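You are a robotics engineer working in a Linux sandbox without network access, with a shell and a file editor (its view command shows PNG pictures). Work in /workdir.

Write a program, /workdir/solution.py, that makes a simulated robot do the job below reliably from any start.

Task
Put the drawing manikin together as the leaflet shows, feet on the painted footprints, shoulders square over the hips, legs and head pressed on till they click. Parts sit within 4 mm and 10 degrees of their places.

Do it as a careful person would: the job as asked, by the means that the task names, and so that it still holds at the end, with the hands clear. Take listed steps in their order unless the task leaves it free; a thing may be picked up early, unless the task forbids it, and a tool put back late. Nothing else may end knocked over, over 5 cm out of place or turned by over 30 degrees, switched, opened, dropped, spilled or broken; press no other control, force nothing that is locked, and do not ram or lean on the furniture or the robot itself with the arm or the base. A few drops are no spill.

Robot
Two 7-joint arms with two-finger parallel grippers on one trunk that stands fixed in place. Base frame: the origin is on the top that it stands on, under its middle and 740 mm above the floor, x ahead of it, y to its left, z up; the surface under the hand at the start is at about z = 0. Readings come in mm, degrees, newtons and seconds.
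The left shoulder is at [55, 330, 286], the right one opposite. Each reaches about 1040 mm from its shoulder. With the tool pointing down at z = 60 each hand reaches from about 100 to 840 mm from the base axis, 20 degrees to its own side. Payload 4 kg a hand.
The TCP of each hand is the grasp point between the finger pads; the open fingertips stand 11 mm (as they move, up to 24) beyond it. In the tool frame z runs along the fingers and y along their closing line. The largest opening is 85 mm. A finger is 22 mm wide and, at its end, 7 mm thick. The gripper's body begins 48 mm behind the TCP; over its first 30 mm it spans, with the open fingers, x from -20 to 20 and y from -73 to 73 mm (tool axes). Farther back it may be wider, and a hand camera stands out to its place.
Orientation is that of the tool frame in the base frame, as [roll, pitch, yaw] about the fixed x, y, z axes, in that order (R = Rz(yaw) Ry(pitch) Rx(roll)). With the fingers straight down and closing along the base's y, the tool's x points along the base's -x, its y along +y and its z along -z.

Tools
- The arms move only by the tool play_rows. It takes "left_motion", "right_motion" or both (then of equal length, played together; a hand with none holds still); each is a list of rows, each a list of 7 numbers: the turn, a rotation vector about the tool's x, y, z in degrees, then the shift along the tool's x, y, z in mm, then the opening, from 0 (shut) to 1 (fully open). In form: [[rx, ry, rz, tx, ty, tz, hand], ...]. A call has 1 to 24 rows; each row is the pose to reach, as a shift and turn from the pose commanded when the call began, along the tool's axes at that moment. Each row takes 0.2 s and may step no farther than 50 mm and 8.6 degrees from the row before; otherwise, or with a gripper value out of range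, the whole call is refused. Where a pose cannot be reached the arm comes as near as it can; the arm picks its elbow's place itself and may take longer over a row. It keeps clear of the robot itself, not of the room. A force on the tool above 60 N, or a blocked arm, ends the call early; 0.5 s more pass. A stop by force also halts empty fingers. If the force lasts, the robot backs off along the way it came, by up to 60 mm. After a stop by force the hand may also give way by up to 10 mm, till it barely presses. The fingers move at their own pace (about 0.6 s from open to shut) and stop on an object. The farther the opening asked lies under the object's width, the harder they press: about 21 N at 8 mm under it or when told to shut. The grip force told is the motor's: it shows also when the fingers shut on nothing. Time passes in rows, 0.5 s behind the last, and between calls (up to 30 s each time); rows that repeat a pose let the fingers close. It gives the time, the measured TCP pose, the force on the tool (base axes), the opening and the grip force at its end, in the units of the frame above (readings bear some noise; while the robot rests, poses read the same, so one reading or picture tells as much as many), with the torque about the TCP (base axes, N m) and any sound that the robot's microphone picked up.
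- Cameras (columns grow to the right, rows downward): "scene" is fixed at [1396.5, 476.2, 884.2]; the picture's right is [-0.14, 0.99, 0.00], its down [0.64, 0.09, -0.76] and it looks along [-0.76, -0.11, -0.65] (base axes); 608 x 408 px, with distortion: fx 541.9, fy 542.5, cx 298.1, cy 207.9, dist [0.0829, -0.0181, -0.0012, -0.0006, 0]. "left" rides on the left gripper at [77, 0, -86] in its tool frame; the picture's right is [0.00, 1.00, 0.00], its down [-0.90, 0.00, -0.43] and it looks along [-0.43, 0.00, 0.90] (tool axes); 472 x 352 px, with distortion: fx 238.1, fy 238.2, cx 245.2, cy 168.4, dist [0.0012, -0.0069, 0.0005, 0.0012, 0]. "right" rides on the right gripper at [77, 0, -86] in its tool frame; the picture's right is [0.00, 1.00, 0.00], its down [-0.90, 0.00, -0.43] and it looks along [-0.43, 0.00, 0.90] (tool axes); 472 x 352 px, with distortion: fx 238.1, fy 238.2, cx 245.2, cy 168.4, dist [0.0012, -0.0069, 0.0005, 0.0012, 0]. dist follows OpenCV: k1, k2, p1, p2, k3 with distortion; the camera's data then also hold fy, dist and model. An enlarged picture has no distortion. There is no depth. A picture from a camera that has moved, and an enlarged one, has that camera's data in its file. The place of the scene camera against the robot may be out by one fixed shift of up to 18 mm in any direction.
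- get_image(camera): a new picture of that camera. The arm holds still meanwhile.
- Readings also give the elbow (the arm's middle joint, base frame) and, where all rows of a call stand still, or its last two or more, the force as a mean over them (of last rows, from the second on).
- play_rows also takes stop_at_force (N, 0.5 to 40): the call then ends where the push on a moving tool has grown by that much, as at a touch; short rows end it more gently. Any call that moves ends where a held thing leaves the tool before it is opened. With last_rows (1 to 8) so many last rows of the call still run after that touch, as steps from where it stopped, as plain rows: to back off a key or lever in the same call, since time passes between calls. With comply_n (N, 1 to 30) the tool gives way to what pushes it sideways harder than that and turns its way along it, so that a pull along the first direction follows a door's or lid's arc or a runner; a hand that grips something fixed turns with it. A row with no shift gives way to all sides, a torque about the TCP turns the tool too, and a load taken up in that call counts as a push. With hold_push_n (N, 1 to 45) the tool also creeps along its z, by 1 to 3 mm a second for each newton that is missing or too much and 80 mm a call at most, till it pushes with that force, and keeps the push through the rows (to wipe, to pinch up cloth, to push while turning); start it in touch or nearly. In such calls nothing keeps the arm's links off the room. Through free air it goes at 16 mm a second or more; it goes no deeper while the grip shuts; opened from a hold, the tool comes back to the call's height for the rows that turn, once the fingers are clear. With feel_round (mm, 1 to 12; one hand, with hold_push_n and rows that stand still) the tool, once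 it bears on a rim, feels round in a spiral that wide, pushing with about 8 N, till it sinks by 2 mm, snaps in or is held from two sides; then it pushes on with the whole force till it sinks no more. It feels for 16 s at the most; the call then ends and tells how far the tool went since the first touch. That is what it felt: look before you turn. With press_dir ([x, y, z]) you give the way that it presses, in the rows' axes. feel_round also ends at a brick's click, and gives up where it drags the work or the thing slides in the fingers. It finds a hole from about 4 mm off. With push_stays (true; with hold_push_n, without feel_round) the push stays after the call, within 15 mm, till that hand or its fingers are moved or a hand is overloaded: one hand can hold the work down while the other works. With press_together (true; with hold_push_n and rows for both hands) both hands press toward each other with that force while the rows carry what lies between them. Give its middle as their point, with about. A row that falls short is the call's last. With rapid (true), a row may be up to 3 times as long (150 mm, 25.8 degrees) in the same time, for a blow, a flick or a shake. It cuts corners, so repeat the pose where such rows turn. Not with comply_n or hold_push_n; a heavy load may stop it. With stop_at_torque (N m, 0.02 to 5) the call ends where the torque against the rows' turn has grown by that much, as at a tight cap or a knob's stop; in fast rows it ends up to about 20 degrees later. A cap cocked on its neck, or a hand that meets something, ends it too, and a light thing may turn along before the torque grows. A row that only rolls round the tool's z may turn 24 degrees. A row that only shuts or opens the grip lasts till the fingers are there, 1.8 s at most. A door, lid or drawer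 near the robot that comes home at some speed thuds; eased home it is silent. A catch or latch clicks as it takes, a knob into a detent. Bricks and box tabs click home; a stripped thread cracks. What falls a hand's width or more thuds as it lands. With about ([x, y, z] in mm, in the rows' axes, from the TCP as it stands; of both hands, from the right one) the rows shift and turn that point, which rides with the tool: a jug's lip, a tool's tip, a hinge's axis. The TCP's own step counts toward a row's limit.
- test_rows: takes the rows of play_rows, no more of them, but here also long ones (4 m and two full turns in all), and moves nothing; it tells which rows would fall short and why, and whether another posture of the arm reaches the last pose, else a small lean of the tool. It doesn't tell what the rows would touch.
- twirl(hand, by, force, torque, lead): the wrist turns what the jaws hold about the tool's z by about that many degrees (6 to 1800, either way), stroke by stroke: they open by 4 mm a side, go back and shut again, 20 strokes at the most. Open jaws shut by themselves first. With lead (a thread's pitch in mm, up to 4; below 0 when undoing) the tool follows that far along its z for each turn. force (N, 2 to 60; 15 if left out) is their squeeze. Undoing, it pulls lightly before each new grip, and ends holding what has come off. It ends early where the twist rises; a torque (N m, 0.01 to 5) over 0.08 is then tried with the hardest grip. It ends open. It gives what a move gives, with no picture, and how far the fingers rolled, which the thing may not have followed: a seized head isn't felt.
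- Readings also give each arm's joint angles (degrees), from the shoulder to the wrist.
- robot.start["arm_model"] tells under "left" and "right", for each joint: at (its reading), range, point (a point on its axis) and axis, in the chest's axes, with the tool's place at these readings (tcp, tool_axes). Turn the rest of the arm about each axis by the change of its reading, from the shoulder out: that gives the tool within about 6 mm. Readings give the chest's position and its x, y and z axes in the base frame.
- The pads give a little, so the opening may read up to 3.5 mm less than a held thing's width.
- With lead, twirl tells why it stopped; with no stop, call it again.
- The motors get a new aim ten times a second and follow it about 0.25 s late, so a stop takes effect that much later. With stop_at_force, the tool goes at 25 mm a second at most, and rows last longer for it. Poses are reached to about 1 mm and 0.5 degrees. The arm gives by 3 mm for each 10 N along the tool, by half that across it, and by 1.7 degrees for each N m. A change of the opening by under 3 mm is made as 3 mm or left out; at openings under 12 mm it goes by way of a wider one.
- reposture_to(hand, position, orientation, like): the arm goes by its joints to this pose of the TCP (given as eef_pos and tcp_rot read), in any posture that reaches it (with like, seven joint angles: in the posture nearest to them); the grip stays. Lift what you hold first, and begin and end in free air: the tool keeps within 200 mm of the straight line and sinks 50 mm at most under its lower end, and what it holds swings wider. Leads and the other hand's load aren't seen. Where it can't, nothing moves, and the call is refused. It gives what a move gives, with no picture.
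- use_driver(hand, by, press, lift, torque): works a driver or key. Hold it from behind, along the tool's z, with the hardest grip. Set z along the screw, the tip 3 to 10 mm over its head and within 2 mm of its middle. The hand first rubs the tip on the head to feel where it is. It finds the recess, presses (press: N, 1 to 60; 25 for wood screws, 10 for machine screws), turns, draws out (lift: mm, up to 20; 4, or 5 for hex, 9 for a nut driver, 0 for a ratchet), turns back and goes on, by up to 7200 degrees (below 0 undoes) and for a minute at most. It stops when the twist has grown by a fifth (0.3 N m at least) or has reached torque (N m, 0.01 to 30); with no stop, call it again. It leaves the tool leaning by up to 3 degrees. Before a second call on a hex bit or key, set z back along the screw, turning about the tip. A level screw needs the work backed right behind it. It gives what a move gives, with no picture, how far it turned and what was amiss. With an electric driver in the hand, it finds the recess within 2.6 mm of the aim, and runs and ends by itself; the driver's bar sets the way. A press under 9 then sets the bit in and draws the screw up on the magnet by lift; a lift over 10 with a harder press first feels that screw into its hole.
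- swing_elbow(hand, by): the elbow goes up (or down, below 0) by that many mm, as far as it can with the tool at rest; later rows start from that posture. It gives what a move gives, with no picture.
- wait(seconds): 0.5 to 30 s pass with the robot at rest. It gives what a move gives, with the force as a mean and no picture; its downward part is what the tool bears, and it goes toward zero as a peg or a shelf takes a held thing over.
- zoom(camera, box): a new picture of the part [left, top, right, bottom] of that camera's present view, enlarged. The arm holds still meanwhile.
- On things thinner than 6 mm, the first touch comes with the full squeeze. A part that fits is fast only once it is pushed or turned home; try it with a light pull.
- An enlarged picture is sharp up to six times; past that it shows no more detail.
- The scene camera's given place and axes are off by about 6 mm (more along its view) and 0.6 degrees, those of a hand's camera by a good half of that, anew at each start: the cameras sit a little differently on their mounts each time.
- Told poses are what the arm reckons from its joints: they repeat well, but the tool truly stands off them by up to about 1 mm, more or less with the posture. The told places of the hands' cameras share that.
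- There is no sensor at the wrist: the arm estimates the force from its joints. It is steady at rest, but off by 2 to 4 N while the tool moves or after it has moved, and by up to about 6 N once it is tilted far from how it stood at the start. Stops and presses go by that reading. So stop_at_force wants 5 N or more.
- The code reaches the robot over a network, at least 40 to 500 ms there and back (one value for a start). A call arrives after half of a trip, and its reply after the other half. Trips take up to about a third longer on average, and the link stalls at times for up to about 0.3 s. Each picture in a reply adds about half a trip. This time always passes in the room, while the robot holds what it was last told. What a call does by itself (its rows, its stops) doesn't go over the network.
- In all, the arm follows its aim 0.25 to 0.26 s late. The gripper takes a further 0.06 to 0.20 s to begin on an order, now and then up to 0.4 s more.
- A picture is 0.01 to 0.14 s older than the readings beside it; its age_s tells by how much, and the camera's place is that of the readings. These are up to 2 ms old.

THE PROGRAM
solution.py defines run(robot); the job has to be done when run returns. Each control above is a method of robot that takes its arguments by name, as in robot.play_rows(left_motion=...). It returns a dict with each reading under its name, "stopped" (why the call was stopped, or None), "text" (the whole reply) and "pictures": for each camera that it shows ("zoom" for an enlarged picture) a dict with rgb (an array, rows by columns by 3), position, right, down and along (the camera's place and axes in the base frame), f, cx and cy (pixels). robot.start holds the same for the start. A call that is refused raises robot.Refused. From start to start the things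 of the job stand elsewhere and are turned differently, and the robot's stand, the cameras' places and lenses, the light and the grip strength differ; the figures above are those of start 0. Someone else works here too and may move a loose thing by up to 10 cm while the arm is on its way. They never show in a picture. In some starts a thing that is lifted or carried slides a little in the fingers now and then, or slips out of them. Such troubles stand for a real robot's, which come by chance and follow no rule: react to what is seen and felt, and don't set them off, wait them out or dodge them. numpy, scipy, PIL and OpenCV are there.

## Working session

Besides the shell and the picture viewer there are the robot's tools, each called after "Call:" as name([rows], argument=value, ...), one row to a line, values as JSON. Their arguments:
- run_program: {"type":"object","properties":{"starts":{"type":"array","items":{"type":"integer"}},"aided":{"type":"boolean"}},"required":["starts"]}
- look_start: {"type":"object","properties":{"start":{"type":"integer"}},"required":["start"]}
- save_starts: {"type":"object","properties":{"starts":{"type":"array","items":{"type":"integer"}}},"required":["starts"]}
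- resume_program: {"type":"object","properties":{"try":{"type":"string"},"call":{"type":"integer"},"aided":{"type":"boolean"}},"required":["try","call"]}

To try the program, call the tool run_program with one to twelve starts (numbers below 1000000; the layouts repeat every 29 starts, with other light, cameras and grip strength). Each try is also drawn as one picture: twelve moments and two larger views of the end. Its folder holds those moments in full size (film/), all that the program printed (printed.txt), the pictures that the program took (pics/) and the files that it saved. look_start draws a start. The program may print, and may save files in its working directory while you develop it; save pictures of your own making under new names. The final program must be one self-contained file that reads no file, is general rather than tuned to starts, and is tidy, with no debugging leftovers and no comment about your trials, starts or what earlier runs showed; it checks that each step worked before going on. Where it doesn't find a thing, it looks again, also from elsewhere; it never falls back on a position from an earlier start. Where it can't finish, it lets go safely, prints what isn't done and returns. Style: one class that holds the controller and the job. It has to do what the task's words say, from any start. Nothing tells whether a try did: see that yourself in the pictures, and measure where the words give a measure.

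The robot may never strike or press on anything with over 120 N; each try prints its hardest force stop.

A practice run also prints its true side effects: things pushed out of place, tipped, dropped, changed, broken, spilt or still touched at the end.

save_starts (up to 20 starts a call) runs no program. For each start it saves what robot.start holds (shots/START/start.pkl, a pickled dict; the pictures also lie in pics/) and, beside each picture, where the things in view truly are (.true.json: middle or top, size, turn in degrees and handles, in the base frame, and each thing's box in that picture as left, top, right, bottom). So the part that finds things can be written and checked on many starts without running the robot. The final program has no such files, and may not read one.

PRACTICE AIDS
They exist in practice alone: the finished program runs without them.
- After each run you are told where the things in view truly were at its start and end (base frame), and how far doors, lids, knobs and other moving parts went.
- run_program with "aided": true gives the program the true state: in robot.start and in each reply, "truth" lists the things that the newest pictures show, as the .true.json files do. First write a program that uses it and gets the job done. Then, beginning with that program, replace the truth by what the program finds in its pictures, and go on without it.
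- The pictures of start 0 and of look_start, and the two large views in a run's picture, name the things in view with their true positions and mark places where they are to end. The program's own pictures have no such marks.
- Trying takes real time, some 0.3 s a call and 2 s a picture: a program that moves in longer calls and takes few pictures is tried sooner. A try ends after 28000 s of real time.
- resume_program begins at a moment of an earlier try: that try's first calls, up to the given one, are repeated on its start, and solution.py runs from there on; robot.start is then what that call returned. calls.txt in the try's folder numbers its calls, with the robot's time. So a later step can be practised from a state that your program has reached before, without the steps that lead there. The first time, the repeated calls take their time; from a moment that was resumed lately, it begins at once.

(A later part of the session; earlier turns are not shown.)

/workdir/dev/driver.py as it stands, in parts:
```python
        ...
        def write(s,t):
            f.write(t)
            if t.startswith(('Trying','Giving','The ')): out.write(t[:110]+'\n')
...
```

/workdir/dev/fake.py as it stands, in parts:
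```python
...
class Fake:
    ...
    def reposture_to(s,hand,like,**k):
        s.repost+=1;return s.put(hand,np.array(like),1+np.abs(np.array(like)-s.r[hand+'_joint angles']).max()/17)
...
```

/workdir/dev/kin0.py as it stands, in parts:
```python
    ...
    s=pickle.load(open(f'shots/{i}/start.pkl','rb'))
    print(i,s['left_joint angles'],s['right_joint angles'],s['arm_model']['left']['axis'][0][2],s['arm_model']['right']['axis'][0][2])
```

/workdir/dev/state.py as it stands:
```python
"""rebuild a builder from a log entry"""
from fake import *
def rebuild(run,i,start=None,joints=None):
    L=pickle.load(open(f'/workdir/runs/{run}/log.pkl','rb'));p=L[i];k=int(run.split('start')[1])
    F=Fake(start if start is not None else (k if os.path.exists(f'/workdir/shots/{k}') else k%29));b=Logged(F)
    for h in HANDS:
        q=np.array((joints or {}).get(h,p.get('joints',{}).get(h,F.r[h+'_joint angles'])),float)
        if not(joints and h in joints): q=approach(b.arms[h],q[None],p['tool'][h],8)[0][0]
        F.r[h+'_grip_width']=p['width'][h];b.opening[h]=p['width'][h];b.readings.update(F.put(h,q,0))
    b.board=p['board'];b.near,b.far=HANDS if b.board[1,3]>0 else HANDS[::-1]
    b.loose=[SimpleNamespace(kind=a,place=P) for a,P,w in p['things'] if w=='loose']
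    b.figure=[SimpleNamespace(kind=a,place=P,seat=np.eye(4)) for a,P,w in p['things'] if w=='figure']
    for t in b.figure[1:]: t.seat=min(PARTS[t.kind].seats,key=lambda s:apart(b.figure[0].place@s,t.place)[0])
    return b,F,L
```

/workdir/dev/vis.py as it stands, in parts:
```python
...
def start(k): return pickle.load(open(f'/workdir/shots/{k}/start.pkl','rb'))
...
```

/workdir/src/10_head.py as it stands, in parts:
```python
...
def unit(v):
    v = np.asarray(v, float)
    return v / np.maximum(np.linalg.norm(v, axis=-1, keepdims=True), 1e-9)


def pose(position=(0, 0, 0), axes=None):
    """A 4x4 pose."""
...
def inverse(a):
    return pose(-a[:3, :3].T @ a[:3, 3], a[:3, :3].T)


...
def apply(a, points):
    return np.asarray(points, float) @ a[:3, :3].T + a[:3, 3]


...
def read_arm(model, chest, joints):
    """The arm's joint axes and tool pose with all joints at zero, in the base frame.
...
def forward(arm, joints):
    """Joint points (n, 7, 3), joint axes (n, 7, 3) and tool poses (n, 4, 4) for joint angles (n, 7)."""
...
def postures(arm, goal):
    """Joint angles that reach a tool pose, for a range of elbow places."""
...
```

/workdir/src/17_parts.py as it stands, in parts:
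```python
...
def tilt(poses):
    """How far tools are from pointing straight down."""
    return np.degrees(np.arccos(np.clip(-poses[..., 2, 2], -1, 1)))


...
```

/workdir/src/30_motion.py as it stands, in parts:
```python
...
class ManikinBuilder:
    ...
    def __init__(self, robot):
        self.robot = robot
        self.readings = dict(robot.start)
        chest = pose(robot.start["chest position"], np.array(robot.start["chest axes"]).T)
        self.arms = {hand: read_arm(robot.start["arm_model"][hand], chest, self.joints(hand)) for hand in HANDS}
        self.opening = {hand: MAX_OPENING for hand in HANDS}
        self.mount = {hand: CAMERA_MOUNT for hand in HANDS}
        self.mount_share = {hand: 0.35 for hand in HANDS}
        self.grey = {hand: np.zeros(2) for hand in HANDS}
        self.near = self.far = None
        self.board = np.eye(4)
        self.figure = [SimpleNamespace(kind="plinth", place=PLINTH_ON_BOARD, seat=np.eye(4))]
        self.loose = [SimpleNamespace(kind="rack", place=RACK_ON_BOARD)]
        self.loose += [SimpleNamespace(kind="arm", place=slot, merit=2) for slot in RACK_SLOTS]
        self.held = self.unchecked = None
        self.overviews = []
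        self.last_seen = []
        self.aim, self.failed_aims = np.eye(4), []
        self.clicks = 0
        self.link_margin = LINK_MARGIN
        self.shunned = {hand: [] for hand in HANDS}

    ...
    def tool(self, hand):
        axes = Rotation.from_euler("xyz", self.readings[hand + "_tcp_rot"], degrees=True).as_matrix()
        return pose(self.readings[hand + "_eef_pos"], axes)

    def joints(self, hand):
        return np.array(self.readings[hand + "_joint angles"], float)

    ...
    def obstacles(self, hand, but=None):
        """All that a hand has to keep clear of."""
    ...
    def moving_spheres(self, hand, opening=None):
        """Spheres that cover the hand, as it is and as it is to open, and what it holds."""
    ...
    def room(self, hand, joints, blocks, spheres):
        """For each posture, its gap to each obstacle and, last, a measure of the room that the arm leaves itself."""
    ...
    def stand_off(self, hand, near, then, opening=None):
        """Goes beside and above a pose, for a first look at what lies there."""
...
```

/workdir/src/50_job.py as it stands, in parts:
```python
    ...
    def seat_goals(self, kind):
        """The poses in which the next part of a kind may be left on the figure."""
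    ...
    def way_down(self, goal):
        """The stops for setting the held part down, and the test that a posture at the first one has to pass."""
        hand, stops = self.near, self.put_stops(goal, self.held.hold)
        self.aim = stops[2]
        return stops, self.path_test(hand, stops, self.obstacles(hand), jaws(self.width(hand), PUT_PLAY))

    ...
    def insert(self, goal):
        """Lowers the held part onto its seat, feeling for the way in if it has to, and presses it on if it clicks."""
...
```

View /workdir/runs/016_start165/film.png

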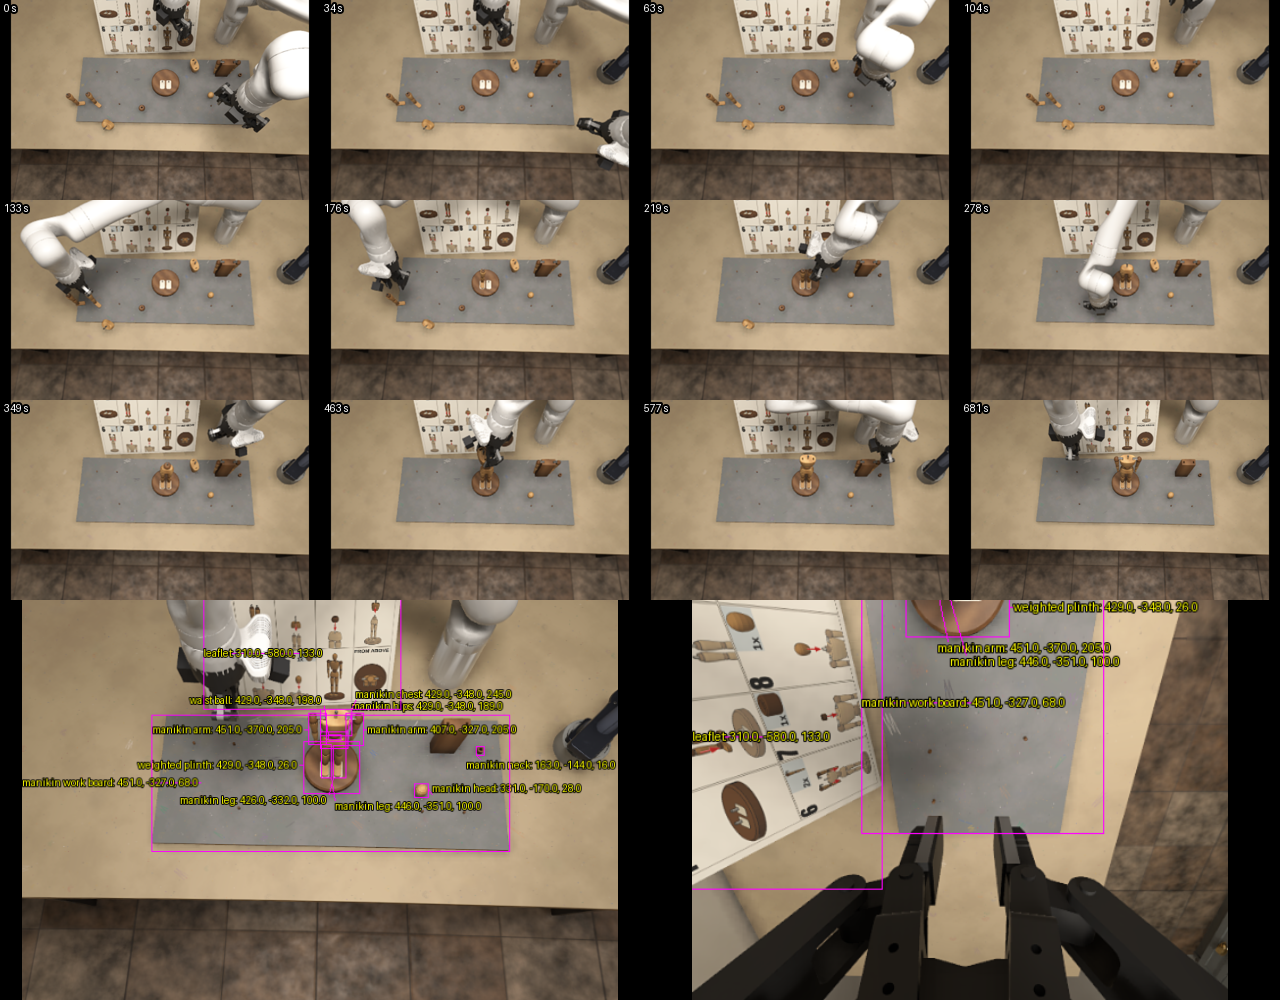

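```bash
cd /workdir; sed -n '140,232p' runs/016_start165/detail.txt | cut -c1-150; sed -n '201p;214p' runs/016_start165/detail.txt
```

```text
       fit inspect 76 ['ball'] [0.2 0.2 0.4] [-0.4  0.  -0.6] 0.79
===== grip chest 2 ('cost', 90, 'width', 33.8, 'at', array([ 3.2,  0. , 51.9]), 'z', array([-0.3, -0. , -1. ]), 'y', array([ 0., -1.,  0.]), 'tilt', 1
 307.9 play r 4  [ 426.3 -345.   370.2] q [ 114  -29   84   90   29   92 -120] F [ 0.3  0.5 -0.5] w 48.1 0.0 
 313.8 repo r 0  [ 259.1 -267.7  309.9] q [135 -39  62 113  29 102 -18] F [-0.9  1.6 -1.5] w 48.1 0.0 
 315.6 play r 6  [ 257.6 -268.4  143.7] q [149 -48  86 134  46  77 -30] F [-0.1  0.5 -1.2] w 48.1 0.1 
 322.0 play r 6  [ 258.  -268.7  310. ] q [134 -38  62 113  29 102 -17] F [ 0.4  1.  -0.5] w 48.1 0.0 
 322.8 repo r 0  [ 258.7 -268.1  309.9] q [135 -38  62 113  29 102 -17] F [ 0.7  0.4 -0.5] w 48.1 0.2 
 324.6 play r 6  [ 258.4 -267.6  143.4] q [149 -47  87 134  47  77 -30] F [-0.1  1.4  0.2] w 48.1 0.1 
 330.9 play r 6  [ 258.6 -268.2  310. ] q [134 -38  62 113  29 102 -17] F [-0.2  0.1 -2.2] w 48.1 0.0 
 331.7 repo r 0  [ 258.8 -268.   310. ] q [135 -39  62 113  29 102 -18] F [ 0.   0.2 -2.1] w 48.1 0.1 
 333.4 play r 6  [ 258.  -268.4  143.3] q [148 -47  86 134  47  77 -29] F [-0.9  0.   0.8] w 48.1 0.1 
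 340.1 play r 6  [ 258.4 -268.2  310.1] q [134 -38  62 113  29 102 -17] F [ 0.   0.6 -1. ] w 48.1 0.0 
 340.9 repo r 0  [ 258.6 -268.1  310.1] q [135 -39  62 113  29 102 -18] F [-0.2  0.6 -0.6] w 48.1 0.1 
 342.7 play r 6  [ 257.9 -268.3  143.3] q [149 -47  86 134  47  77 -29] F [-0.5 -1.9 -0.2] w 48.1 0.0 
 349.3 play r 6  [ 258.8 -268.   309.5] q [135 -38  62 113  29 102 -17] F [-0.3 -0.3 -0.2] w 48.1 0.0 
 350.1 repo r 0  [ 258.9 -267.8  309.6] q [135 -39  62 113  29 102 -18] F [-0.4 -0.3 -0.1] w 48.1 0.0 
 351.8 play r 6  [ 258.2 -268.3  143.6] q [149 -48  86 134  47  77 -29] F [-0.2  0.1 -0.8] w 48.1 0.0 
 358.5 play r 6  [ 258.2 -268.4  310. ] q [134 -38  62 113  29 102 -17] F [-0.9  0.4 -1.5] w 48.1 0.0 
 359.3 repo r 0  [ 259.1 -267.7  310.2] q [135 -39  62 113  29 102 -18] F [-0.9  0.7 -1.7] w 48.1 0.1 
 361.0 play r 6  [ 257.4 -268.6  143.1] q [148 -48  86 134  47  77 -30] F [-0.7  1.3 -0.8] w 48.1 0.1 
Trying again: the arm finds no way there.
===== grip chest 2 ('cost', 101, 'width', 33.8, 'at', array([ 3.2, -0. , 51.9]), 'z', array([-0.3,  0. , -1. ]), 'y', array([0., 1., 0.]), 'tilt', 15)
 367.9 play r 8  [ 257.7 -268.4  369.4] q [130 -34  58 104  25 109 -11] F [0.6 0.1 0.1] w 48.1 0.0 
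 377.2 repo r 0  [ 259.1 -268.2  310.3] q [138 -42  60 113  30 105 157] F [-1.6 -0.5 -1.2] w 48.1 0.1 
 378.9 play r 6  [ 258.2 -266.8  142.8] q [149 -52  83 134  48  81 146] F [ 0.4  0.2 -0.8] w 48.1 0.1 
 385.5 play r 6  [ 258.2 -266.6  310.3] q [138 -42  60 113  30 104 158] F [-0.9  0.9 -0.2] w 48.1 0.2 
 386.3 repo r 0  [ 258.1 -268.   310.2] q [138 -42  60 113  30 104 158] F [-0.2  0.8 -0.3] w 48.1 0.1 
 388.1 play r 6  [ 258.8 -268.6  143. ] q [150 -52  83 134  48  82 146] F [-0.9 -0.9 -0.7] w 48.1 0.1 
 394.6 play r 6  [ 259.  -268.7  309.3] q [138 -42  61 113  30 104 158] F [ 0.7 -0.2 -1.3] w 48.1 0.1 
 395.4 repo r 0  [ 258.5 -267.8  309.5] q [138 -42  61 113  30 104 158] F [ 0.9  0.2 -1.3] w 48.1 0.1 
 397.2 play r 6  [ 259.2 -266.9  143.8] q [149 -52  83 134  48  81 146] F [ 0.1 -0.8 -0.5] w 48.1 0.0 
 403.8 play r 6  [ 258.1 -267.1  310. ] q [138 -42  60 113  30 104 158] F [ 1.4  1.5 -0.7] w 48.1 0.0 
 404.6 repo r 0  [ 259.1 -267.7  310. ] q [138 -42  60 113  30 104 158] F [ 1.1  1.2 -0.3] w 48.1 0.1 
 406.4 play r 6  [ 258.4 -269.   143.3] q [150 -52  83 134  48  81 146] F [-0.3  0.2 -0.6] w 48.1 0.0 
 413.0 play r 6  [ 258.5 -269.2  309.8] q [138 -42  61 113  30 104 158] F [-0.6 -0.5  0.8] w 48.1 0.1 
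 413.8 repo r 0  [ 259.1 -268.3  309.8] q [138 -42  61 113  30 104 158] F [-0.6 -0.6  1.2] w 48.1 0.0 
 415.5 play r 6  [ 258.1 -266.6  143.2] q [149 -52  83 134  48  81 146] F [-0.9  1.5 -1.2] w 48.1 0.1 
 422.0 play r 6  [ 258.1 -266.2  310.5] q [138 -42  60 113  30 104 158] F [-0.1  0.  -1.1] w 48.1 0.1 
 422.8 repo r 0  [ 258.9 -267.8  309.5] q [138 -42  60 113  30 104 158] F [0.5 1.1 0. ] w 48.1 0.0 
 424.5 play r 6  [ 258.5 -268.9  143.4] q [150 -52  83 134  48  81 146] F [-3.   0.6 -0.5] w 48.1 0.1 
Trying again: the arm finds no way there.
===== grip chest 2 ('cost', 104, 'width', 56.6, 'at', array([-0. , -1.2, 44.5]), 'z', array([ 0. ,  0.3, -1. ]), 'y', array([ 1., -0.,  0.]), 'tilt', 
 428.0 play r 13  [ 288.7 -362.1  135.8] q [110 -48  94 128  40  67 111] F [ 0.2  1.1 -1.4] w 70.8 0.0 
       identify 78 [127. 104.  48.] ['chest'] -> ('chest', array([125. , 105.5,  34.5]), [-0.0, 0.0, 1.0], 1.82) 0.1
       fit confirm 79 ['chest'] [ 0.2  0.1 -0.8] [-0.   0.1 -0. ] 0.92
===== grip chest 2 ('cost', 90, 'width', 56.6, 'at', array([-0. , -1.2, 44.5]), 'z', array([ 0. ,  0.3, -1. ]), 'y', array([ 1., -0.,  0.]), 'tilt', 1
 430.1 play r 3  [ 305.7 -320.8  118.9] q [121 -48  99 128  42  63 104] F [0.6 0.1 0.4] w 70.8 0.0 
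       fit confirm 80 ['chest'] [-0.   0.1 -0.3] [0.1 0.  0. ] 0.9
 434.2 play r 16 {'stop_at_force': 9} [ 289.7 -313.4   50.2] q [128 -54 111 134  54  51  95] F [ 0.1  0.2 -0.3] w 70.8 0.0 
 435.8 play r 1  [ 290.1 -313.7   50.7] q [128 -54 111 134  54  51  96] F [ 0.6  0.  -0.7] w 56.5 30.8 
 437.5 play r 5  [ 290.2 -314.    85.5] q [124 -51 104 133  47  56  99] F [ 0.   1.2 -0.2] w 56.5 30.4 
 443.2 play r 3  [ 290.5 -313.6  130.4] q [119 -46  96 130  39  62 104] F [-0.5 -0.2 -1.7] w 56.5 30.7 
 448.9 repo r 0  [ 393.7 -317.9  370.1] q [ 98 -37  59 102  30  83   6] F [ 0.2 -0.5 -0.8] w 56.5 30.6 
 450.0 play r 3  [ 393.5 -316.9  301.4] q [ 99 -39  65 113  35  72   2] F [ 0.2 -1.  -1.4] w 56.5 30.5 
       fit measure_hold 81 ['chest'] [-0.6 -1.2  0.5] [-0.1  0.1 -0.5] 0.9
       fit measure_seat 82 ['hips', 'ball'] [-0.2  4.8  0.3] [-0.2  0.2 -0.3] 0.86
 452.4 play r 3  [ 427.6 -351.3  288. ] q [101 -43  72 110  38  72   7] F [-1.   0.5 -0.9] w 56.5 30.6 
       fit measure_hold 83 ['chest'] [ 0.  -0.1  0. ] [0.1 0.1 0.2] 0.9
       fit measure_seat 84 ['hips', 'ball'] [ 0.  -0.   0.1] [-0.2  0.1 -0.1] 0.39
Trying again: the seat of the chest is not where it was.
 457.8 play r 4  [ 427.2 -350.6  369.7] q [100 -39  66  97  33  84  10] F [-1.1  0.1 -1.9] w 56.5 31.1 
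 463.5 repo r 0  [ 447.7 -350.2  306.9] q [103 -19  83 108  32  65 -51] F [ 0.3  0.5 -0.1] w 56.5 30.0 ['the right forearm leant on something, up to 9
 464.5 repo r 0  [ 446.8 -348.2  306.7] q [103 -19  83 108  32  65 -51] F [-0.4  1.4 -0.3] w 56.5 30.6 ['the right forearm leant on something, up to 6
 468.3 repo r 0  [ 449.2 -352.9  308.2] q [104 -19  84 108  34  66 -56] F [ 0.2  2.  -1.2] w 56.5 31.2 ['the right forearm leant on something, up to 1
 469.1 repo r 0  [ 449.6 -353.8  308.2] q [104 -19  83 108  34  66 -56] F [ 0.4  1.7 -0.9] w 56.5 31.1 ['the right forearm leant on something, up to 7
 472.8 repo r 0  [ 449.5 -356.   308.9] q [104 -19  83 108  34  66 -58] F [-1.4  1.6 -0.9] w 56.5 31.2 ['the right forearm leant on something, up to 1
 473.7 repo r 0  [ 449.4 -352.3  305.1] q [104 -19  84 108  33  65 -55] F [-0.2  0.  -2.3] w 56.5 31.4 ['the right forearm leant on something, up to 9
 478.3 repo r 0  [ 450.2 -354.8  310.6] q [104 -19  83 108  34  67 -56] F [-0.9 -0.3 -1.9] w 56.5 30.9 ['the right forearm leant on something, up to 1
 479.1 repo r 0  [ 449.7 -350.9  303.3] q [104 -19  84 108  32  64 -54] F [-0.9  1.2 -1.4] w 56.5 30.8 ['the right forearm leant on something, up to 1
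 483.4 repo r 0  [ 454.1 -355.6  310. ] q [105 -19  85 107  33  66 -57] F [-2.8 -0.6 -2.1] w 56.5 30.5 ['the right forearm leant on something, up to 1
 484.3 repo r 0  [ 449.6 -350.4  302.4] q [104 -19  85 108  31  64 -53] F [-0.5 -0.1 -1. ] w 56.5 30.5 ['the right forearm leant on something, up to 1
 489.6 repo r 0  [ 452.2 -354.5  306. ] q [105 -19  86 107  32  65 -57] F [-0.1 -0.7 -1.3] w 56.5 30.6 ['the right forearm leant on something, up to 2
 490.6 repo r 0  [ 448.8 -347.6  299.3] q [104 -19  85 109  31  64 -53] F [ 0.6  0.5 -1.6] w 56.5 30.7 ['the right forearm leant on something, up to 1
Trying again: the arm finds no way there.
 493.9 play r 4  [ 447.5 -343.2  308.6] q [105 -20  82 108  34  66 -56] F [-2.1  7.2 -0.2] w 56.5 30.5 ['the right forearm leant on something, up to 2
 494.8 play r 1  [ 447.4 -345.3  306.2] q [105 -20  83 109  34  66 -56] F [-0.5  2.  -1.2] w 56.5 30.7 ['the right forearm leant on something, up to 6
 497.3 play r 3  [ 447.9 -345.9  316.9] q [104 -19  81 107  33  68 -56] F [-1.4  1.4 -1. ] w 56.5 30.7 ['the right forearm leant on something, up to 1
 498.8 play r 1  [ 448.7 -347.2  310.7] q [105 -19  82 108  34  66 -57] F [-0.4 -0.6 -0.8] w 56.5 30.7 ['the right forearm leant on something, up to 6
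 501.6 play r 3  [ 448.6 -347.2  370.1] q [100 -19  76  99  32  77 -53] F [ 0.3  0.1 -2.8] w 56.5 30.9 ['the right forearm leant on something, up to 6
 505.0 repo r 0  [ 392.1 -320.9  369.8] q [101 -40  57 102  34  86   1] F [-1.6  1.5 -1.1] w 56.5 31.1 ['hardest press of base, trunk or arm so far: 2
 506.2 play r 3  [ 392.1 -321.6  303.3] q [101 -44  62 113  38  76  -2] F [-1.3  0.2 -0.3] w 56.5 30.3 ['hardest press of base, trunk or arm so far: 2
 509.1 play r 3  [ 391.6 -321.2  369.5] q [100 -41  57 103  34  85   1] F [-0.1  1.9 -1.7] w 56.5 31.0 ['hardest press of base, trunk or arm so far: 2
 510.0 repo r 0  [ 391.6 -321.1  369.5] q [ 98 -39  58 103  32  84   3] F [ 0.1  0.8 -0.6] w 56.5 30.5 ['hardest press of base, trunk or arm so far: 2
 511.2 play r 3  [ 391.1 -321.7  302.9] q [ 99 -41  64 113  36  74   1] F [-0.9  0.3 -0.1] w 56.5 30.1 ['hardest press of base, trunk or arm so far: 2
       fit measure_hold 85 ['chest'] [-0.  0. -0.] [ 0.  -0.1 -0.1] 0.88
       fit measure_seat 86 ['hips', 'ball'] [-0.  0. -0.] [-0.2  0.1 -0.3] 0.88
 512.9 play r 3  [ 427.5 -351.3  287.7] q [102 -44  70 110  40  73   4] F [-3.  -0.6 -1.8] w 56.5 30.9 ['hardest press of base, trunk or arm so far: 2
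       fit measure_hold 87 ['chest'] [-0.  0.  0.] [-0.   0.1  0.1] 0.9
       fit measure_seat 88 ['hips', 'ball'] [-0.   0.  -0.1] [-0.1  0.1  0.1] 0.35
Trying again: the seat of the chest is not where it was.
 519.5 play r 15  [ 533.8 -496.6   83.2] q [126 -45 128 110  66  42 -67] F [-0.1  0.2 -2. ] w 56.5 30.6 ['hardest press of base, trunk or arm so far: 
 522.2 play r 11 {'stop_at_force': 6} [ 534.8 -497.4   51.5] q [129 -48 132 111  72  38 -73] F [ 0.5 -0.3  0.1] w 56.5 31.5 ['hardest press of base, t
 523.7 play r 1  [ 534.8 -497.3   52. ] q [129 -48 132 111  72  38 -72] F [ 0.5 -0.4  0. ] w 64.0 0.1 ['hardest press of base, trunk or arm so far: 26
 463.5 repo r 0  [ 447.7 -350.2  306.9] q [103 -19  83 108  32  65 -51] F [ 0.3  0.5 -0.1] w 56.5 30.0 ['the right forearm leant on something, up to 97 N', 'hardest press of base, trunk or arm so far: 96 N', 'stops so far: 1', 'stopped (right hand): the arm was blocked (forearm on something outside); the commanded pose is now the measured one']
 493.9 play r 4  [ 447.5 -343.2  308.6] q [105 -20  82 108  34  66 -56] F [-2.1  7.2 -0.2] w 56.5 30.5 ['the right forearm leant on something, up to 263 N', 'hardest press of base, trunk or arm so far: 261 N', 'stops so far: 9', 'stopped in row 2 (right hand): the arm was blocked (forearm on something outside); the commanded pose is now the measured one']
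```

```bash
cd /workdir/runs/016_start165; ls; grep -n -E "^ *[0-9]+" calls.txt | awk 'NR>=172 && NR<=200' | cut -c1-330; head -3 calls.txt | cut -c1-300
```

```text
calls.txt
detail.txt
film
film.png
log.pkl
pics
printed.txt
solution.py
172:172 394.6 s play_rows
173:173 395.4 s reposture_to
174:174 397.2 s play_rows
175:175 403.8 s play_rows
176:176 404.6 s reposture_to
177:177 406.4 s play_rows
178:178 413.0 s play_rows
179:179 413.8 s reposture_to
180:180 415.5 s play_rows
181:181 422.0 s play_rows
182:182 422.8 s reposture_to
183:183 424.5 s play_rows
184:184 428.0 s play_rows
185:185 428.1 s zoom
186:186 428.2 s zoom
187:187 428.5 s zoom
188:188 430.1 s play_rows
189:189 430.1 s zoom
190:190 434.2 s play_rows
191:191 435.8 s play_rows
192:192 437.5 s play_rows
193:193 443.2 s play_rows
194:194 448.9 s reposture_to
195:195 450.0 s play_rows
196:196 450.1 s zoom
197:197 450.3 s zoom
198:198 452.4 s play_rows
199:199 452.5 s zoom
200:200 452.7 s zoom
1 0.1 s zoom
2 0.2 s zoom
3 0.3 s zoom
```

```bash
cd /workdir/dev; export OMP_NUM_THREADS=1; cat > /tmp/q1.py <<'E'
import sys;sys.path.insert(0,'/workdir/dev')
from state import *
b,F,L=rebuild('016_start165',84)
p=L[84];k,P,_=[t for t in p['things'] if t[2]=='held'][0]
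for t in b.loose: t.merit=2
h=b.near
b.held=SimpleNamespace(kind=k,place=P,hand=h,hold=inverse(b.tool(h))@P,rest=P)
b.failed_aims=[]
for g in b.seat_goals('chest'):
    stops,passable=b.way_down(g)
    orig=b.plan_travel
    def pt(*a):
        w=orig(*a);print([len(w[0]),w[1],len(w[2])] if w else None, w and (w[0][-1][:3,3],(w[0]+w[2])[-1][:3,3]));raise KeyError
    b.plan_travel=pt
    try: b.stand_off(h,stops[0],passable)
    except KeyError: pass
    b.plan_travel=orig
arm=b.arms[h];print(arm.limits)
q=np.array([[103,-19,83,108,32,65,-51.]]);print(b.room(h,q,b.obstacles(h),b.moving_spheres(h)).round())
pts=forward(arm,q)[0][0];print(apply(inverse(b.board),pts))
E
python3 /tmp/q1.py
```

```text
ADDED neck
[3, [array([ 160.3,  -22.6,  153.5,   83.5,   19.1,   88.4, -144.2])], 1] (array([ 427.6, -351.3,  370. ]), array([ 460.6, -376.8,  302.8]))
[4, [], 0] (array([ 392. , -321.4,  302.8]), array([ 392. , -321.4,  302.8]))
[[-175.  175.]
 [-126.    0.]
 [-175.  175.]
 [   2.  145.]
 [-175.  175.]
 [-117.  117.]
 [-175.  175.]]
[[ 60.  60.  60.  60.  60.  60.  60.  60.  60.  60. -20.  60.  60.  60.  60.  60.  60.  60.  60.  60.  60.  60.  60.  60.  60.  60.  60.  60.  60.  60.  60.  60.  60.
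   60.  60.  60.  60.  60.  60.  60.  60.  60.  60.  60.  60.  60.  60.  60.  60.  60.  60.  60.  60.  51.  60.  60.]]
[[274.3 278.9 157.6]
 [271.5 274.3 285.9]
 [210.  305.2 484.8]
 [157.4 338.9 685.9]
 [ 96.  146.3 634.9]
 [ 62.1  49.6 607.9]
 [ 21.1  31.5 446.6]]
```

```bash
cd /workdir/dev; export OMP_NUM_THREADS=1; cat >> /tmp/q1.py <<'E'
import copy
a2=copy.deepcopy(arm);a2.limits[1]=(-126,126)
like=np.array([ 160.3,  -22.6,  153.5,   83.5,   19.1,   88.4, -144.2])
G=forward(arm,like[None])[2][0];print(G)
Q=postures(a2,G);q0=np.array([100,-39,66,97,33,84,10.]);d=q[0]-q0
for x in Q:
    c=unit(x-q0)@unit(d)
    print(x,round(c,2), round(np.linalg.norm(x-like)))
T=forward(arm,np.linspace(q0,like,12))[2];print(T[:,:3,3],tilt(T))
print(forward(arm,q)[2][0])
E
python3 /tmp/q1.py | tail -60; grep -h "repo" /workdir/runs/01[46]*/detail.txt | wc -l;  grep -h "repo" /workdir/runs/01[46]*/detail.txt | grep "\['" | grep -v hardest | cut -c1-300 | head
```

```text
 [   0.3    0.    -1.   303. ]
 [   0.     0.     0.     1. ]]
[ 45.5  52.5 101.9  84.4 -37.5 102.1 -85. ] 0.66 168
[ 46.3  45.4  92.   84.4 -30.5  96.4 -92.9] 0.71 163
[  45.2   38.2   80.7   84.3  -22.9   91.8 -101.4] 0.74 161
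[  41.2   31.5   67.    84.2  -14.8   88.5 -110.5] 0.75 164
[  33.    25.9   49.7   83.9   -6.6   86.6 -119.6] 0.74 175
[  19.3   22.2   27.3   83.4    1.7   86.2 -128.8] 0.69 196
[   1.    21.3    0.    82.7   10.2   87.1 -138. ] 0.61 226
[ -16.9   23.8  -27.    81.9   19.1   89.5 -147.2] 0.55 257
[ -29.1   28.7  -48.8   81.5   27.7   93.2 -156. ] 0.5 282
[ -35.9   34.9  -65.1   81.2   35.6   97.9 -164.1] 0.48 301
[ -38.9   41.6  -77.8   81.1   42.6  103.5 -171.5] 0.47 314
[  45.6   52.6  101.9   84.3  142.5 -102.1   95. ] 0.02 361
[ 46.3  45.4  92.   84.4 149.4 -96.4  87.1] 0.03 355
[ 45.2  38.2  80.7  84.3 157.  -91.8  78.5] 0.03 351
[ 41.2  31.5  67.   84.2 165.1 -88.5  69.5] 0.04 351
[ 33.   25.9  49.7  83.9 173.4 -86.6  60.3] 0.04 354
[   1.    21.3    0.    82.7 -169.8  -87.1   41.9] 0.05 390
[ -16.8   23.7  -27.    82.  -160.9  -89.4   32.7] 0.06 402
[ -29.1   28.7  -48.8   81.5 -152.3  -93.1   23.9] 0.07 412
[ -35.9   34.9  -65.1   81.3 -144.5  -97.9   15.8] 0.09 420
[ -38.9   41.5  -77.9   81.2 -137.4 -103.5    8.5] 0.1 427
[ -39.7   48.3  -88.7   81.2 -131.1 -109.9    1.6] 0.12 432
[-138.5  -52.9  -79.9   81.2  -38.4  102.4  -84.6] 0.09 390
[-138.1  -46.1  -89.9   81.2  -31.4   97.   -92. ] 0.11 393
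[-139.5  -39.5 -101.    81.2  -23.8   92.5  -99.8] 0.13 398
[-143.3  -33.2 -114.1   81.3  -15.8   89.2 -108. ] 0.14 408
[-150.7  -27.5 -130.5   81.6   -7.3   87.  -116.6] 0.15 423
[-163.5  -23.2 -152.2   82.1    1.6   86.1 -125.7] 0.15 446
[ 160.3  -22.6  153.4   83.5   19.1   88.4 -144.2] 0.85 0
[ 147.   -27.   130.9   84.    27.3   91.8 -153.3] 0.87 29
[ 139.6  -33.2  113.7   84.2   35.    96.5 -162.1] 0.87 53
[ 136.5  -40.4  100.4   84.3   42.1  102.5 -170.2] 0.85 71
[-138.5  -52.9  -80.    81.1  141.5 -102.4   95.3] -0.21 503
[-138.1  -46.2  -89.9   81.1  148.6  -97.    87.9] -0.2 504
[-139.4  -39.5 -101.    81.2  156.1  -92.6   80.1] -0.18 507
[-143.2  -33.2 -114.1   81.3  164.2  -89.2   71.9] -0.17 513
[-150.7  -27.5 -130.5   81.6  172.7  -87.    63.3] -0.15 524
[ 160.3  -22.6  153.4   83.6 -160.9  -88.4   35.7] 0.19 310
[ 147.1  -26.9  130.9   84.  -152.8  -91.8   26.6] 0.2 303
[ 139.6  -33.2  113.7   84.3 -145.1  -96.5   17.9] 0.22 299
[ 136.5  -40.3  100.4   84.4 -138.  -102.4    9.7] 0.24 297
[ 136.   -47.6   89.4   84.4 -131.6 -109.2    2.3] 0.25 298
[[ 430.2 -354.   371.9]
 [ 436.4 -350.9  351.4]
 [ 441.1 -349.   333.1]
 [ 444.7 -348.3  317.3]
 [ 447.4 -348.9  304.4]
 [ 449.6 -350.7  294.6]
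 [ 451.6 -353.5  287.9]
 [ 453.5 -357.3  284.6]
 [ 455.3 -361.7  284.5]
 [ 457.2 -366.5  287.6]
 [ 459.  -371.7  293.8]
 [ 460.6 -377.   303. ]] [15.4 11.4  8.1  5.8  5.2  6.3  8.1  9.9 11.6 13.  14.1 15. ]
[[   0.9   -0.4    0.3  449.7]
 [  -0.3   -0.9   -0.1 -348.4]
 [   0.3    0.    -1.   309.7]
 [   0.     0.     0.     1. ]]
202
```

```bash
cd /workdir; sed -n '200,206p' runs/016_start165/calls.txt; cat > solution.py <<'E'
import sys; sys.path.insert(0,'/workdir/dev')
from exp import *
def run(robot):
    import pickle
    st=pickle.load(open('/workdir/shots/20/start.pkl','rb'))
    chest=pose(st['chest position'],np.array(st['chest axes']).T)
    arm=read_arm(st['arm_model']['right'],chest,robot.start['right_joint angles'])
    print(robot.start['right_joint angles'])
    like=np.array([160.3,-22.6,153.5,83.5,19.1,88.4,-144.2]);G=forward(arm,like[None])[2][0]
    r=robot.reposture_to(hand='right',position=G[:3,3].tolist(),orientation=Rotation.from_matrix(G[:3,:3]).as_euler('xyz',degrees=True).tolist(),like=like.tolist())
    print(r['text'])
E
```

```text
200 452.7 s zoom
201 457.8 s play_rows
202 463.5 s reposture_to
203 464.5 s reposture_to
204 468.3 s reposture_to
205 469.1 s reposture_to
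206 472.8 s reposture_to
```

Call:
resume_program(try="016_start165", call=201)

```text
start 165: the program ran to its end; ended at 465 s after 1 calls; force stops 0; side effects: manikin chest is still touched; pressed on leaflet shelf with the arm or base; picture: runs/017_start165/film.png
truly, at the start (base frame, mm): manikin hips middle [746.0, -378.0, 35.0], turned -72.0 degrees; waist ball middle [584.0, -336.0, 20.0], turned -70.0 degrees; manikin chest middle [288.0, -312.0, 47.0], turned 64.0 degrees; manikin arm middle [239.0, -229.0, 81.0], turned -45.0 degrees; manikin arm middle [195.0, -185.0, 81.0], turned 135.0 degrees; manikin neck middle [163.0, -144.0, 16.0], turned -179.0 degrees; manikin leg middle [762.0, -537.0, 80.0], turned -127.0 degrees; manikin leg middle [711.0, -486.0, 80.0], turned -173.0 degrees; manikin head middle [331.0, -170.0, 28.0], turned 46.0 degrees; leaflet middle [310.0, -580.0, 133.0], turned 139.0 degrees; weighted plinth middle [429.0, -348.0, 26.0], turned 135.0 degrees; manikin work board middle [451.0, -327.0, 68.0], turned 135.0 degrees
truly, at the end (base frame, mm): manikin hips middle [429.0, -348.0, 189.0], turned 135.0 degrees; waist ball middle [429.0, -348.0, 198.0], turned -32.0 degrees; manikin chest middle [448.0, -349.0, 301.0], turned -109.0 degrees; manikin arm middle [239.0, -229.0, 81.0], turned -45.0 degrees; manikin arm middle [196.0, -185.0, 81.0], turned 135.0 degrees; manikin neck middle [163.0, -144.0, 16.0], turned -179.0 degrees; manikin leg middle [426.0, -332.0, 100.0], turned 134.0 degrees; manikin leg middle [446.0, -351.0, 100.0], turned 135.0 degrees; manikin head middle [331.0, -170.0, 28.0], turned 46.0 degrees; weighted plinth middle [429.0, -348.0, 26.0], turned 135.0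 degrees; manikin work board middle [451.0, -327.0, 68.0], turned 135.0 degrees; leaflet middle [310.0, -580.0, 133.0], turned 139.0 degrees
[100.3, -38.9, 66.1, 97.4, 32.7, 84.1, 10.4]
clock: 464.6
left_eef_pos: [400.4, 279.3, 331.6]
left_tcp_rot: [179.7, 0.0, 179.8]
left_contact_force: [-0.2, -1.0, -0.2]
left_ft_torque: [0.31, -0.09, -0.03]
left_grip_width: 85.3
left_gripper_force: 0.0
left_joint angles: [78.5, 19.8, 94.0, 98.5, -19.7, 83.3, -161.7]
left_elbow: [101.9, 187.1, 680.0]
right_eef_pos: [444.3, -348.1, 304.5]
right_tcp_rot: [178.7, -15.2, -19.3]
right_contact_force: [0.2, 0.7, -0.6]
right_ft_torque: [-0.09, -0.04, -0.08]
right_grip_width: 56.5
right_gripper_force: 30.8
right_joint angles: [103.7, -19.4, 82.7, 108.9, 33.1, 65.5, -51.0]
right_elbow: [102.0, -456.8, 685.0]
the right forearm leant on something, up to 107 N
chest position: [0.2, -0.1, 285.7]
chest axes: [[1.0, 0.0, -0.0004], [0.0, 1.0, 0.0006], [0.0004, -0.0006, 1.0]]
hardest press of base, trunk or arm so far: 104 N
stops so far: 1
stopped (right hand): the arm was blocked (forearm on something outside); the commanded pose is now the measured one
```

```bash
cd /workdir; cat > solution.py <<'E'
import sys; sys.path.insert(0,'/workdir/dev')
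from exp import *
def run(robot):
    import pickle
    st=pickle.load(open('/workdir/shots/20/start.pkl','rb'))
    chest=pose(st['chest position'],np.array(st['chest axes']).T)
    q0=np.array(robot.start['right_joint angles'])
    arm=read_arm(st['arm_model']['right'],chest,q0)
    print(q0,robot.start['right_tcp_rot'],robot.start['clock'])
    like=np.array([160.3,-22.6,153.5,83.5,19.1,88.4,-144.2])
    def go(q):
        G=forward(arm,q[None])[2][0]
        try: r=robot.reposture_to(hand='right',position=G[:3,3].tolist(),orientation=Rotation.from_matrix(G[:3,:3]).as_euler('xyz',degrees=True).tolist(),like=q.tolist())
        except robot.Refused as e: print('refused',e);return
        print(r['clock'],q,np.array(r['right_joint angles']),[l for l in r['text'].split('\n') if not l.startswith(('left_','right_','chest','clock'))])
    for f in (.2,0,.4,0,.6,0,.3,.6,.8,1,.5,0,.8,0): go(q0+(like-q0)*f)
E
```

```text
(no output)
```

Call:
resume_program(try="016_start165", call=201)

```text
start 165: the program ran to its end; ended at 516 s after 14 calls; force stops 0; side effects: manikin chest is still touched; picture: runs/018_start165/film.png
truly, at the start (base frame, mm): manikin hips middle [746.0, -378.0, 35.0], turned -72.0 degrees; waist ball middle [584.0, -336.0, 20.0], turned -70.0 degrees; manikin chest middle [288.0, -312.0, 47.0], turned 64.0 degrees; manikin arm middle [239.0, -229.0, 81.0], turned -45.0 degrees; manikin arm middle [195.0, -185.0, 81.0], turned 135.0 degrees; manikin neck middle [163.0, -144.0, 16.0], turned -179.0 degrees; manikin leg middle [762.0, -537.0, 80.0], turned -127.0 degrees; manikin leg middle [711.0, -486.0, 80.0], turned -173.0 degrees; manikin head middle [331.0, -170.0, 28.0], turned 46.0 degrees; leaflet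 middle [310.0, -580.0, 133.0], turned 139.0 degrees; weighted plinth middle [429.0, -348.0, 26.0], turned 135.0 degrees; manikin work board middle [451.0, -327.0, 68.0], turned 135.0 degrees
truly, at the end (base frame, mm): manikin hips middle [429.0, -348.0, 189.0], turned 135.0 degrees; waist ball middle [429.0, -348.0, 198.0], turned -32.0 degrees; manikin chest middle [430.0, -349.0, 365.0], turned -45.0 degrees; manikin arm middle [239.0, -229.0, 81.0], turned -45.0 degrees; manikin arm middle [196.0, -185.0, 81.0], turned 135.0 degrees; manikin neck middle [163.0, -144.0, 16.0], turned -179.0 degrees; manikin leg middle [426.0, -332.0, 100.0], turned 134.0 degrees; manikin leg middle [446.0, -351.0, 100.0], turned 135.0 degrees; manikin head middle [331.0, -170.0, 28.0], turned 46.0 degrees; weighted plinth middle [429.0, -348.0, 26.0], turned 135.0 degrees; manikin work board middle [451.0, -327.0, 68.0], turned 135.0 degrees; leaflet middle [310.0, -580.0, 133.0], turned 139.0 degrees
[100.3 -38.9  66.1  97.4  32.7  84.1  10.4] [-180.0, -15.0, 44.3] 457.8
460.0 [112.3 -35.6  83.6  94.6  30.   85.  -20.5] [111.8 -34.6  84.5  94.6  28.9  84.2 -18.9] []
462.2 [100.3 -38.9  66.1  97.4  32.7  84.1  10.4] [100.6 -39.4  65.6  97.3  33.2  84.5   9.8] []
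466.1 [124.3 -32.4 101.1  91.8  27.3  85.8 -51.4] [124.  -32.2 100.9  92.   27.2  85.6 -51. ] []
470.0 [100.3 -38.9  66.1  97.4  32.7  84.1  10.4] [ 99.6 -37.6  67.3  97.2  31.2  83.3  12.2] []
475.6 [136.3 -29.1 118.5  89.1  24.5  86.7 -82.4] [135.3 -30.3 115.9  89.1  26.1  87.3 -83.9] []
481.1 [100.3 -38.9  66.1  97.4  32.7  84.1  10.4] [100.5 -39.   66.   97.4  33.   84.3  10. ] []
484.1 [118.3 -34.   92.3  93.2  28.6  85.4 -36. ] [118.3 -33.9  92.7  93.1  28.3  85.3 -35.6] []
487.3 [136.3 -29.1 118.5  89.1  24.5  86.7 -82.4] [135.8 -29.5 117.4  89.2  25.   86.9 -82.9] []
489.7 [ 148.3  -25.9  136.    86.3   21.8   87.5 -113.3] [ 145.2  -27.2  130.7   86.3   23.9   88.4 -115.6] []
491.9 [ 160.3  -22.6  153.5   83.5   19.1   88.4 -144.2] [ 158.6  -22.9  150.8   83.6   19.9   88.7 -145.1] []
496.5 [130.3 -30.8 109.8  90.5  25.9  86.2 -66.9] [130.1 -31.4 108.9  90.3  26.5  86.7 -67.6] []
501.3 [100.3 -38.9  66.1  97.4  32.7  84.1  10.4] [ 99.4 -37.4  67.4  97.2  31.   83.2  12.3] []
508.5 [ 148.3  -25.9  136.    86.3   21.8   87.5 -113.3] [ 145.5  -27.   131.    86.4   23.8   88.2 -115.4] []
515.6 [100.3 -38.9  66.1  97.4  32.7  84.1  10.4] [ 99.9 -37.8  67.2  97.1  31.6  83.6  11.8] []
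```

```bash
cd /workdir; ls runs/017_start165/film runs/017_start165; python3 -c "
import cv2
im=cv2.imread('runs/017_start165/film.png');cv2.imwrite('/tmp/a.png',im[:600])"
```

```text
runs/017_start165:
calls.txt
film
film.png
printed.txt
solution.py

runs/017_start165/film:
00_0s.png
01_34s.png
02_58s.png
03_87s.png
04_109s.png
05_143s.png
06_176s.png
07_219s.png
08_263s.png
09_331s.png
10_388s.png
11_465s.png
```

View /tmp/a.png

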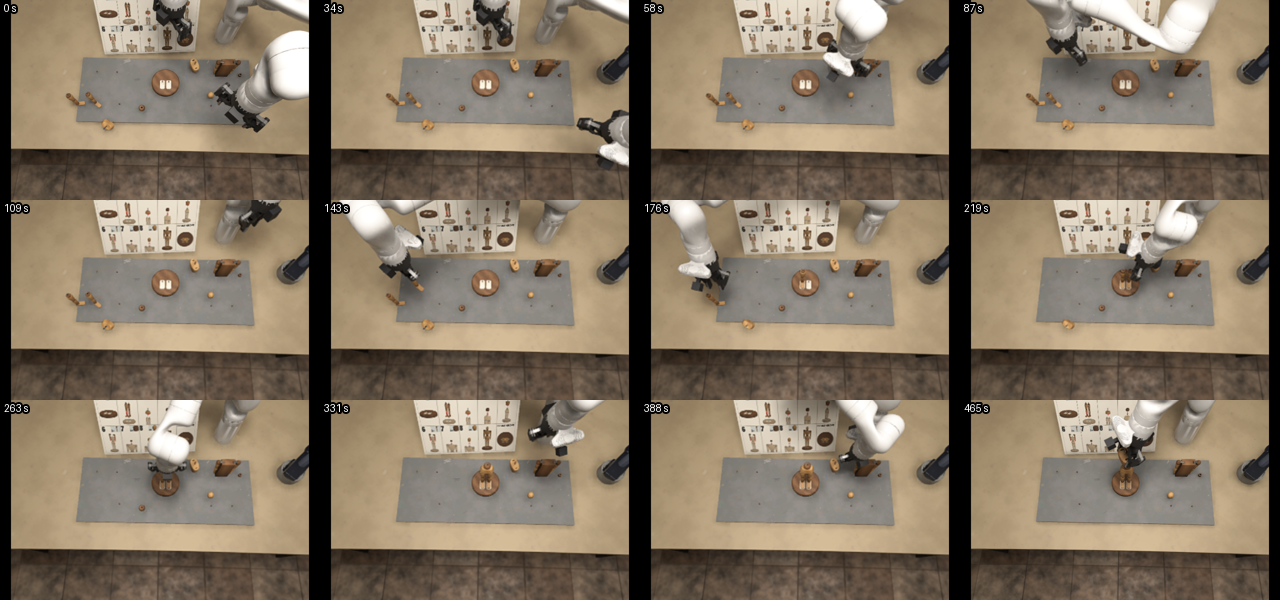

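```bash
cd /workdir; python3 - <<'E'
s=open('solution.py').read()
s=s[:s.index("    for f in (.2")]+'''    go(like)
    for by in (-25,-25):
        r=robot.swing_elbow(hand='right',by=by);print(r['clock'],np.array(r['right_joint angles']),r['right_elbow'],r['right_eef_pos'],[l for l in r['text'].split('\\n') if not l.startswith(('left_','right_','chest','clock'))])
    go(q0)
'''
open('solution.py','w').write(s)
E
cd dev; cat > /tmp/q2.py <<'E'
import sys;sys.path.insert(0,'/workdir/dev')
from state import *
b,F,L=rebuild('016_start145',-1,joints={'right':[32,5,27,98,-2,78,85]})
h=b.near;print(h,b.joints(h),L[-1]['joints'],apply(inverse(b.board),b.tool(h)[:3,3]),[(t.kind,apply(inverse(b.board),t.place[:3,3])) for t in b.loose if t.kind=='leaflet'])
bl=b.obstacles(h);r=b.room(h,b.joints(h)[None],bl,b.moving_spheres(h))[0];print([(i,round(x)) for i,x in enumerate(r) if x<40],len(bl))
print(b.arms[h].limits)
E
python3 /tmp/q2.py
```

```text
left [  48.1  -26.4   99.2  110.8   28.5   67.4 -139.5] {'left': array([  48.1,  -26.3,   99.2,  110.8,   28.5,   67.4, -139.5]), 'right': array([ 68.3,  37.4,  -0.7,  54.2,   0.5,  88.4, 111.2])} [ 36.9 429.2 238. ] [('leaflet', array([ 60.6, 226. ,   0. ]))]
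[(9, -10), (10, -4), (11, -6), (13, 24), (14, -21), (32, -11)] 55
[[-175.  175.]
 [-126.    0.]
 [-175.  175.]
 [   2.  145.]
 [-175.  175.]
 [-117.  117.]
 [-175.  175.]]
```

Call:
resume_program(try="016_start165", call=201)

```text
start 165: the program ran to its end; ended at 467 s after 4 calls; force stops 0; side effects: manikin chest is still touched; pressed on leaflet shelf with the arm or base; picture: runs/019_start165/film.png
truly, at the start (base frame, mm): manikin hips middle [746.0, -378.0, 35.0], turned -72.0 degrees; waist ball middle [584.0, -336.0, 20.0], turned -70.0 degrees; manikin chest middle [288.0, -312.0, 47.0], turned 64.0 degrees; manikin arm middle [239.0, -229.0, 81.0], turned -45.0 degrees; manikin arm middle [195.0, -185.0, 81.0], turned 135.0 degrees; manikin neck middle [163.0, -144.0, 16.0], turned -179.0 degrees; manikin leg middle [762.0, -537.0, 80.0], turned -127.0 degrees; manikin leg middle [711.0, -486.0, 80.0], turned -173.0 degrees; manikin head middle [331.0, -170.0, 28.0], turned 46.0 degrees; leaflet middle [310.0, -580.0, 133.0], turned 139.0 degrees; weighted plinth middle [429.0, -348.0, 26.0], turned 135.0 degrees; manikin work board middle [451.0, -327.0, 68.0], turned 135.0 degrees
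truly, at the end (base frame, mm): manikin hips middle [429.0, -348.0, 189.0], turned 135.0 degrees; waist ball middle [429.0, -348.0, 198.0], turned -32.0 degrees; manikin chest middle [452.0, -354.0, 304.0], turned -112.0 degrees; manikin arm middle [239.0, -229.0, 81.0], turned -45.0 degrees; manikin arm middle [196.0, -185.0, 81.0], turned 135.0 degrees; manikin neck middle [163.0, -144.0, 16.0], turned -179.0 degrees; manikin leg middle [426.0, -332.0, 100.0], turned 134.0 degrees; manikin leg middle [446.0, -351.0, 100.0], turned 135.0 degrees; manikin head middle [331.0, -170.0, 28.0], turned 46.0 degrees; weighted plinth middle [429.0, -348.0, 26.0], turned 135.0 degrees; manikin work board middle [451.0, -327.0, 68.0], turned 135.0 degrees; leaflet middle [310.0, -580.0, 133.0], turned 139.0 degrees
[100.3 -38.9  66.1  97.4  32.7  84.1  10.4] [-180.0, -15.0, 44.3] 457.8
464.0 [ 160.3  -22.6  153.5   83.5   19.1   88.4 -144.2] [103.5 -19.4  83.6 108.2  32.6  65.1 -52.6] ['the right forearm leant on something, up to 119 N', 'hardest press of base, trunk or arm so far: 115 N', 'stops so far: 1', 'stopped (right hand): the arm was blocked (forearm on something outside); the commanded pose is now the measured one']
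464.9 [103.6 -19.4  83.3 108.2  33.1  65.4 -53.1] [102.0, -456.8, 685.0] [449.0, -352.3, 307.3] ['right hand out of reach, approached as far as the arm can: row 1', 'the right forearm leant on something, up to 88 N', 'hardest press of base, trunk or arm so far: 115 N', 'stops so far: 2', 'stopped (right hand): the arm was blocked (forearm on something outside); the commanded pose is now the measured one']
466.1 [103.6 -19.4  83.2 108.2  33.2  65.5 -53.1] [102.0, -456.8, 685.0] [448.9, -352.4, 307.3] ['right hand out of reach, approached as far as the arm can: row 1', 'the right forearm leant on something, up to 71 N', 'hardest press of base, trunk or arm so far: 115 N', 'stops so far: 3', 'stopped (right hand): the arm was blocked (forearm on something outside); the commanded pose is now the measured one']
467.1 [100.3 -38.9  66.1  97.4  32.7  84.1  10.4] [103.7 -19.4  83.3 108.2  33.3  65.5 -53.1] ['the right forearm leant on something, up to 71 N', 'hardest press of base, trunk or arm so far: 115 N', 'stops so far: 4', 'stopped (right hand): the arm was blocked (forearm on something outside); the commanded pose is now the measured one']
```

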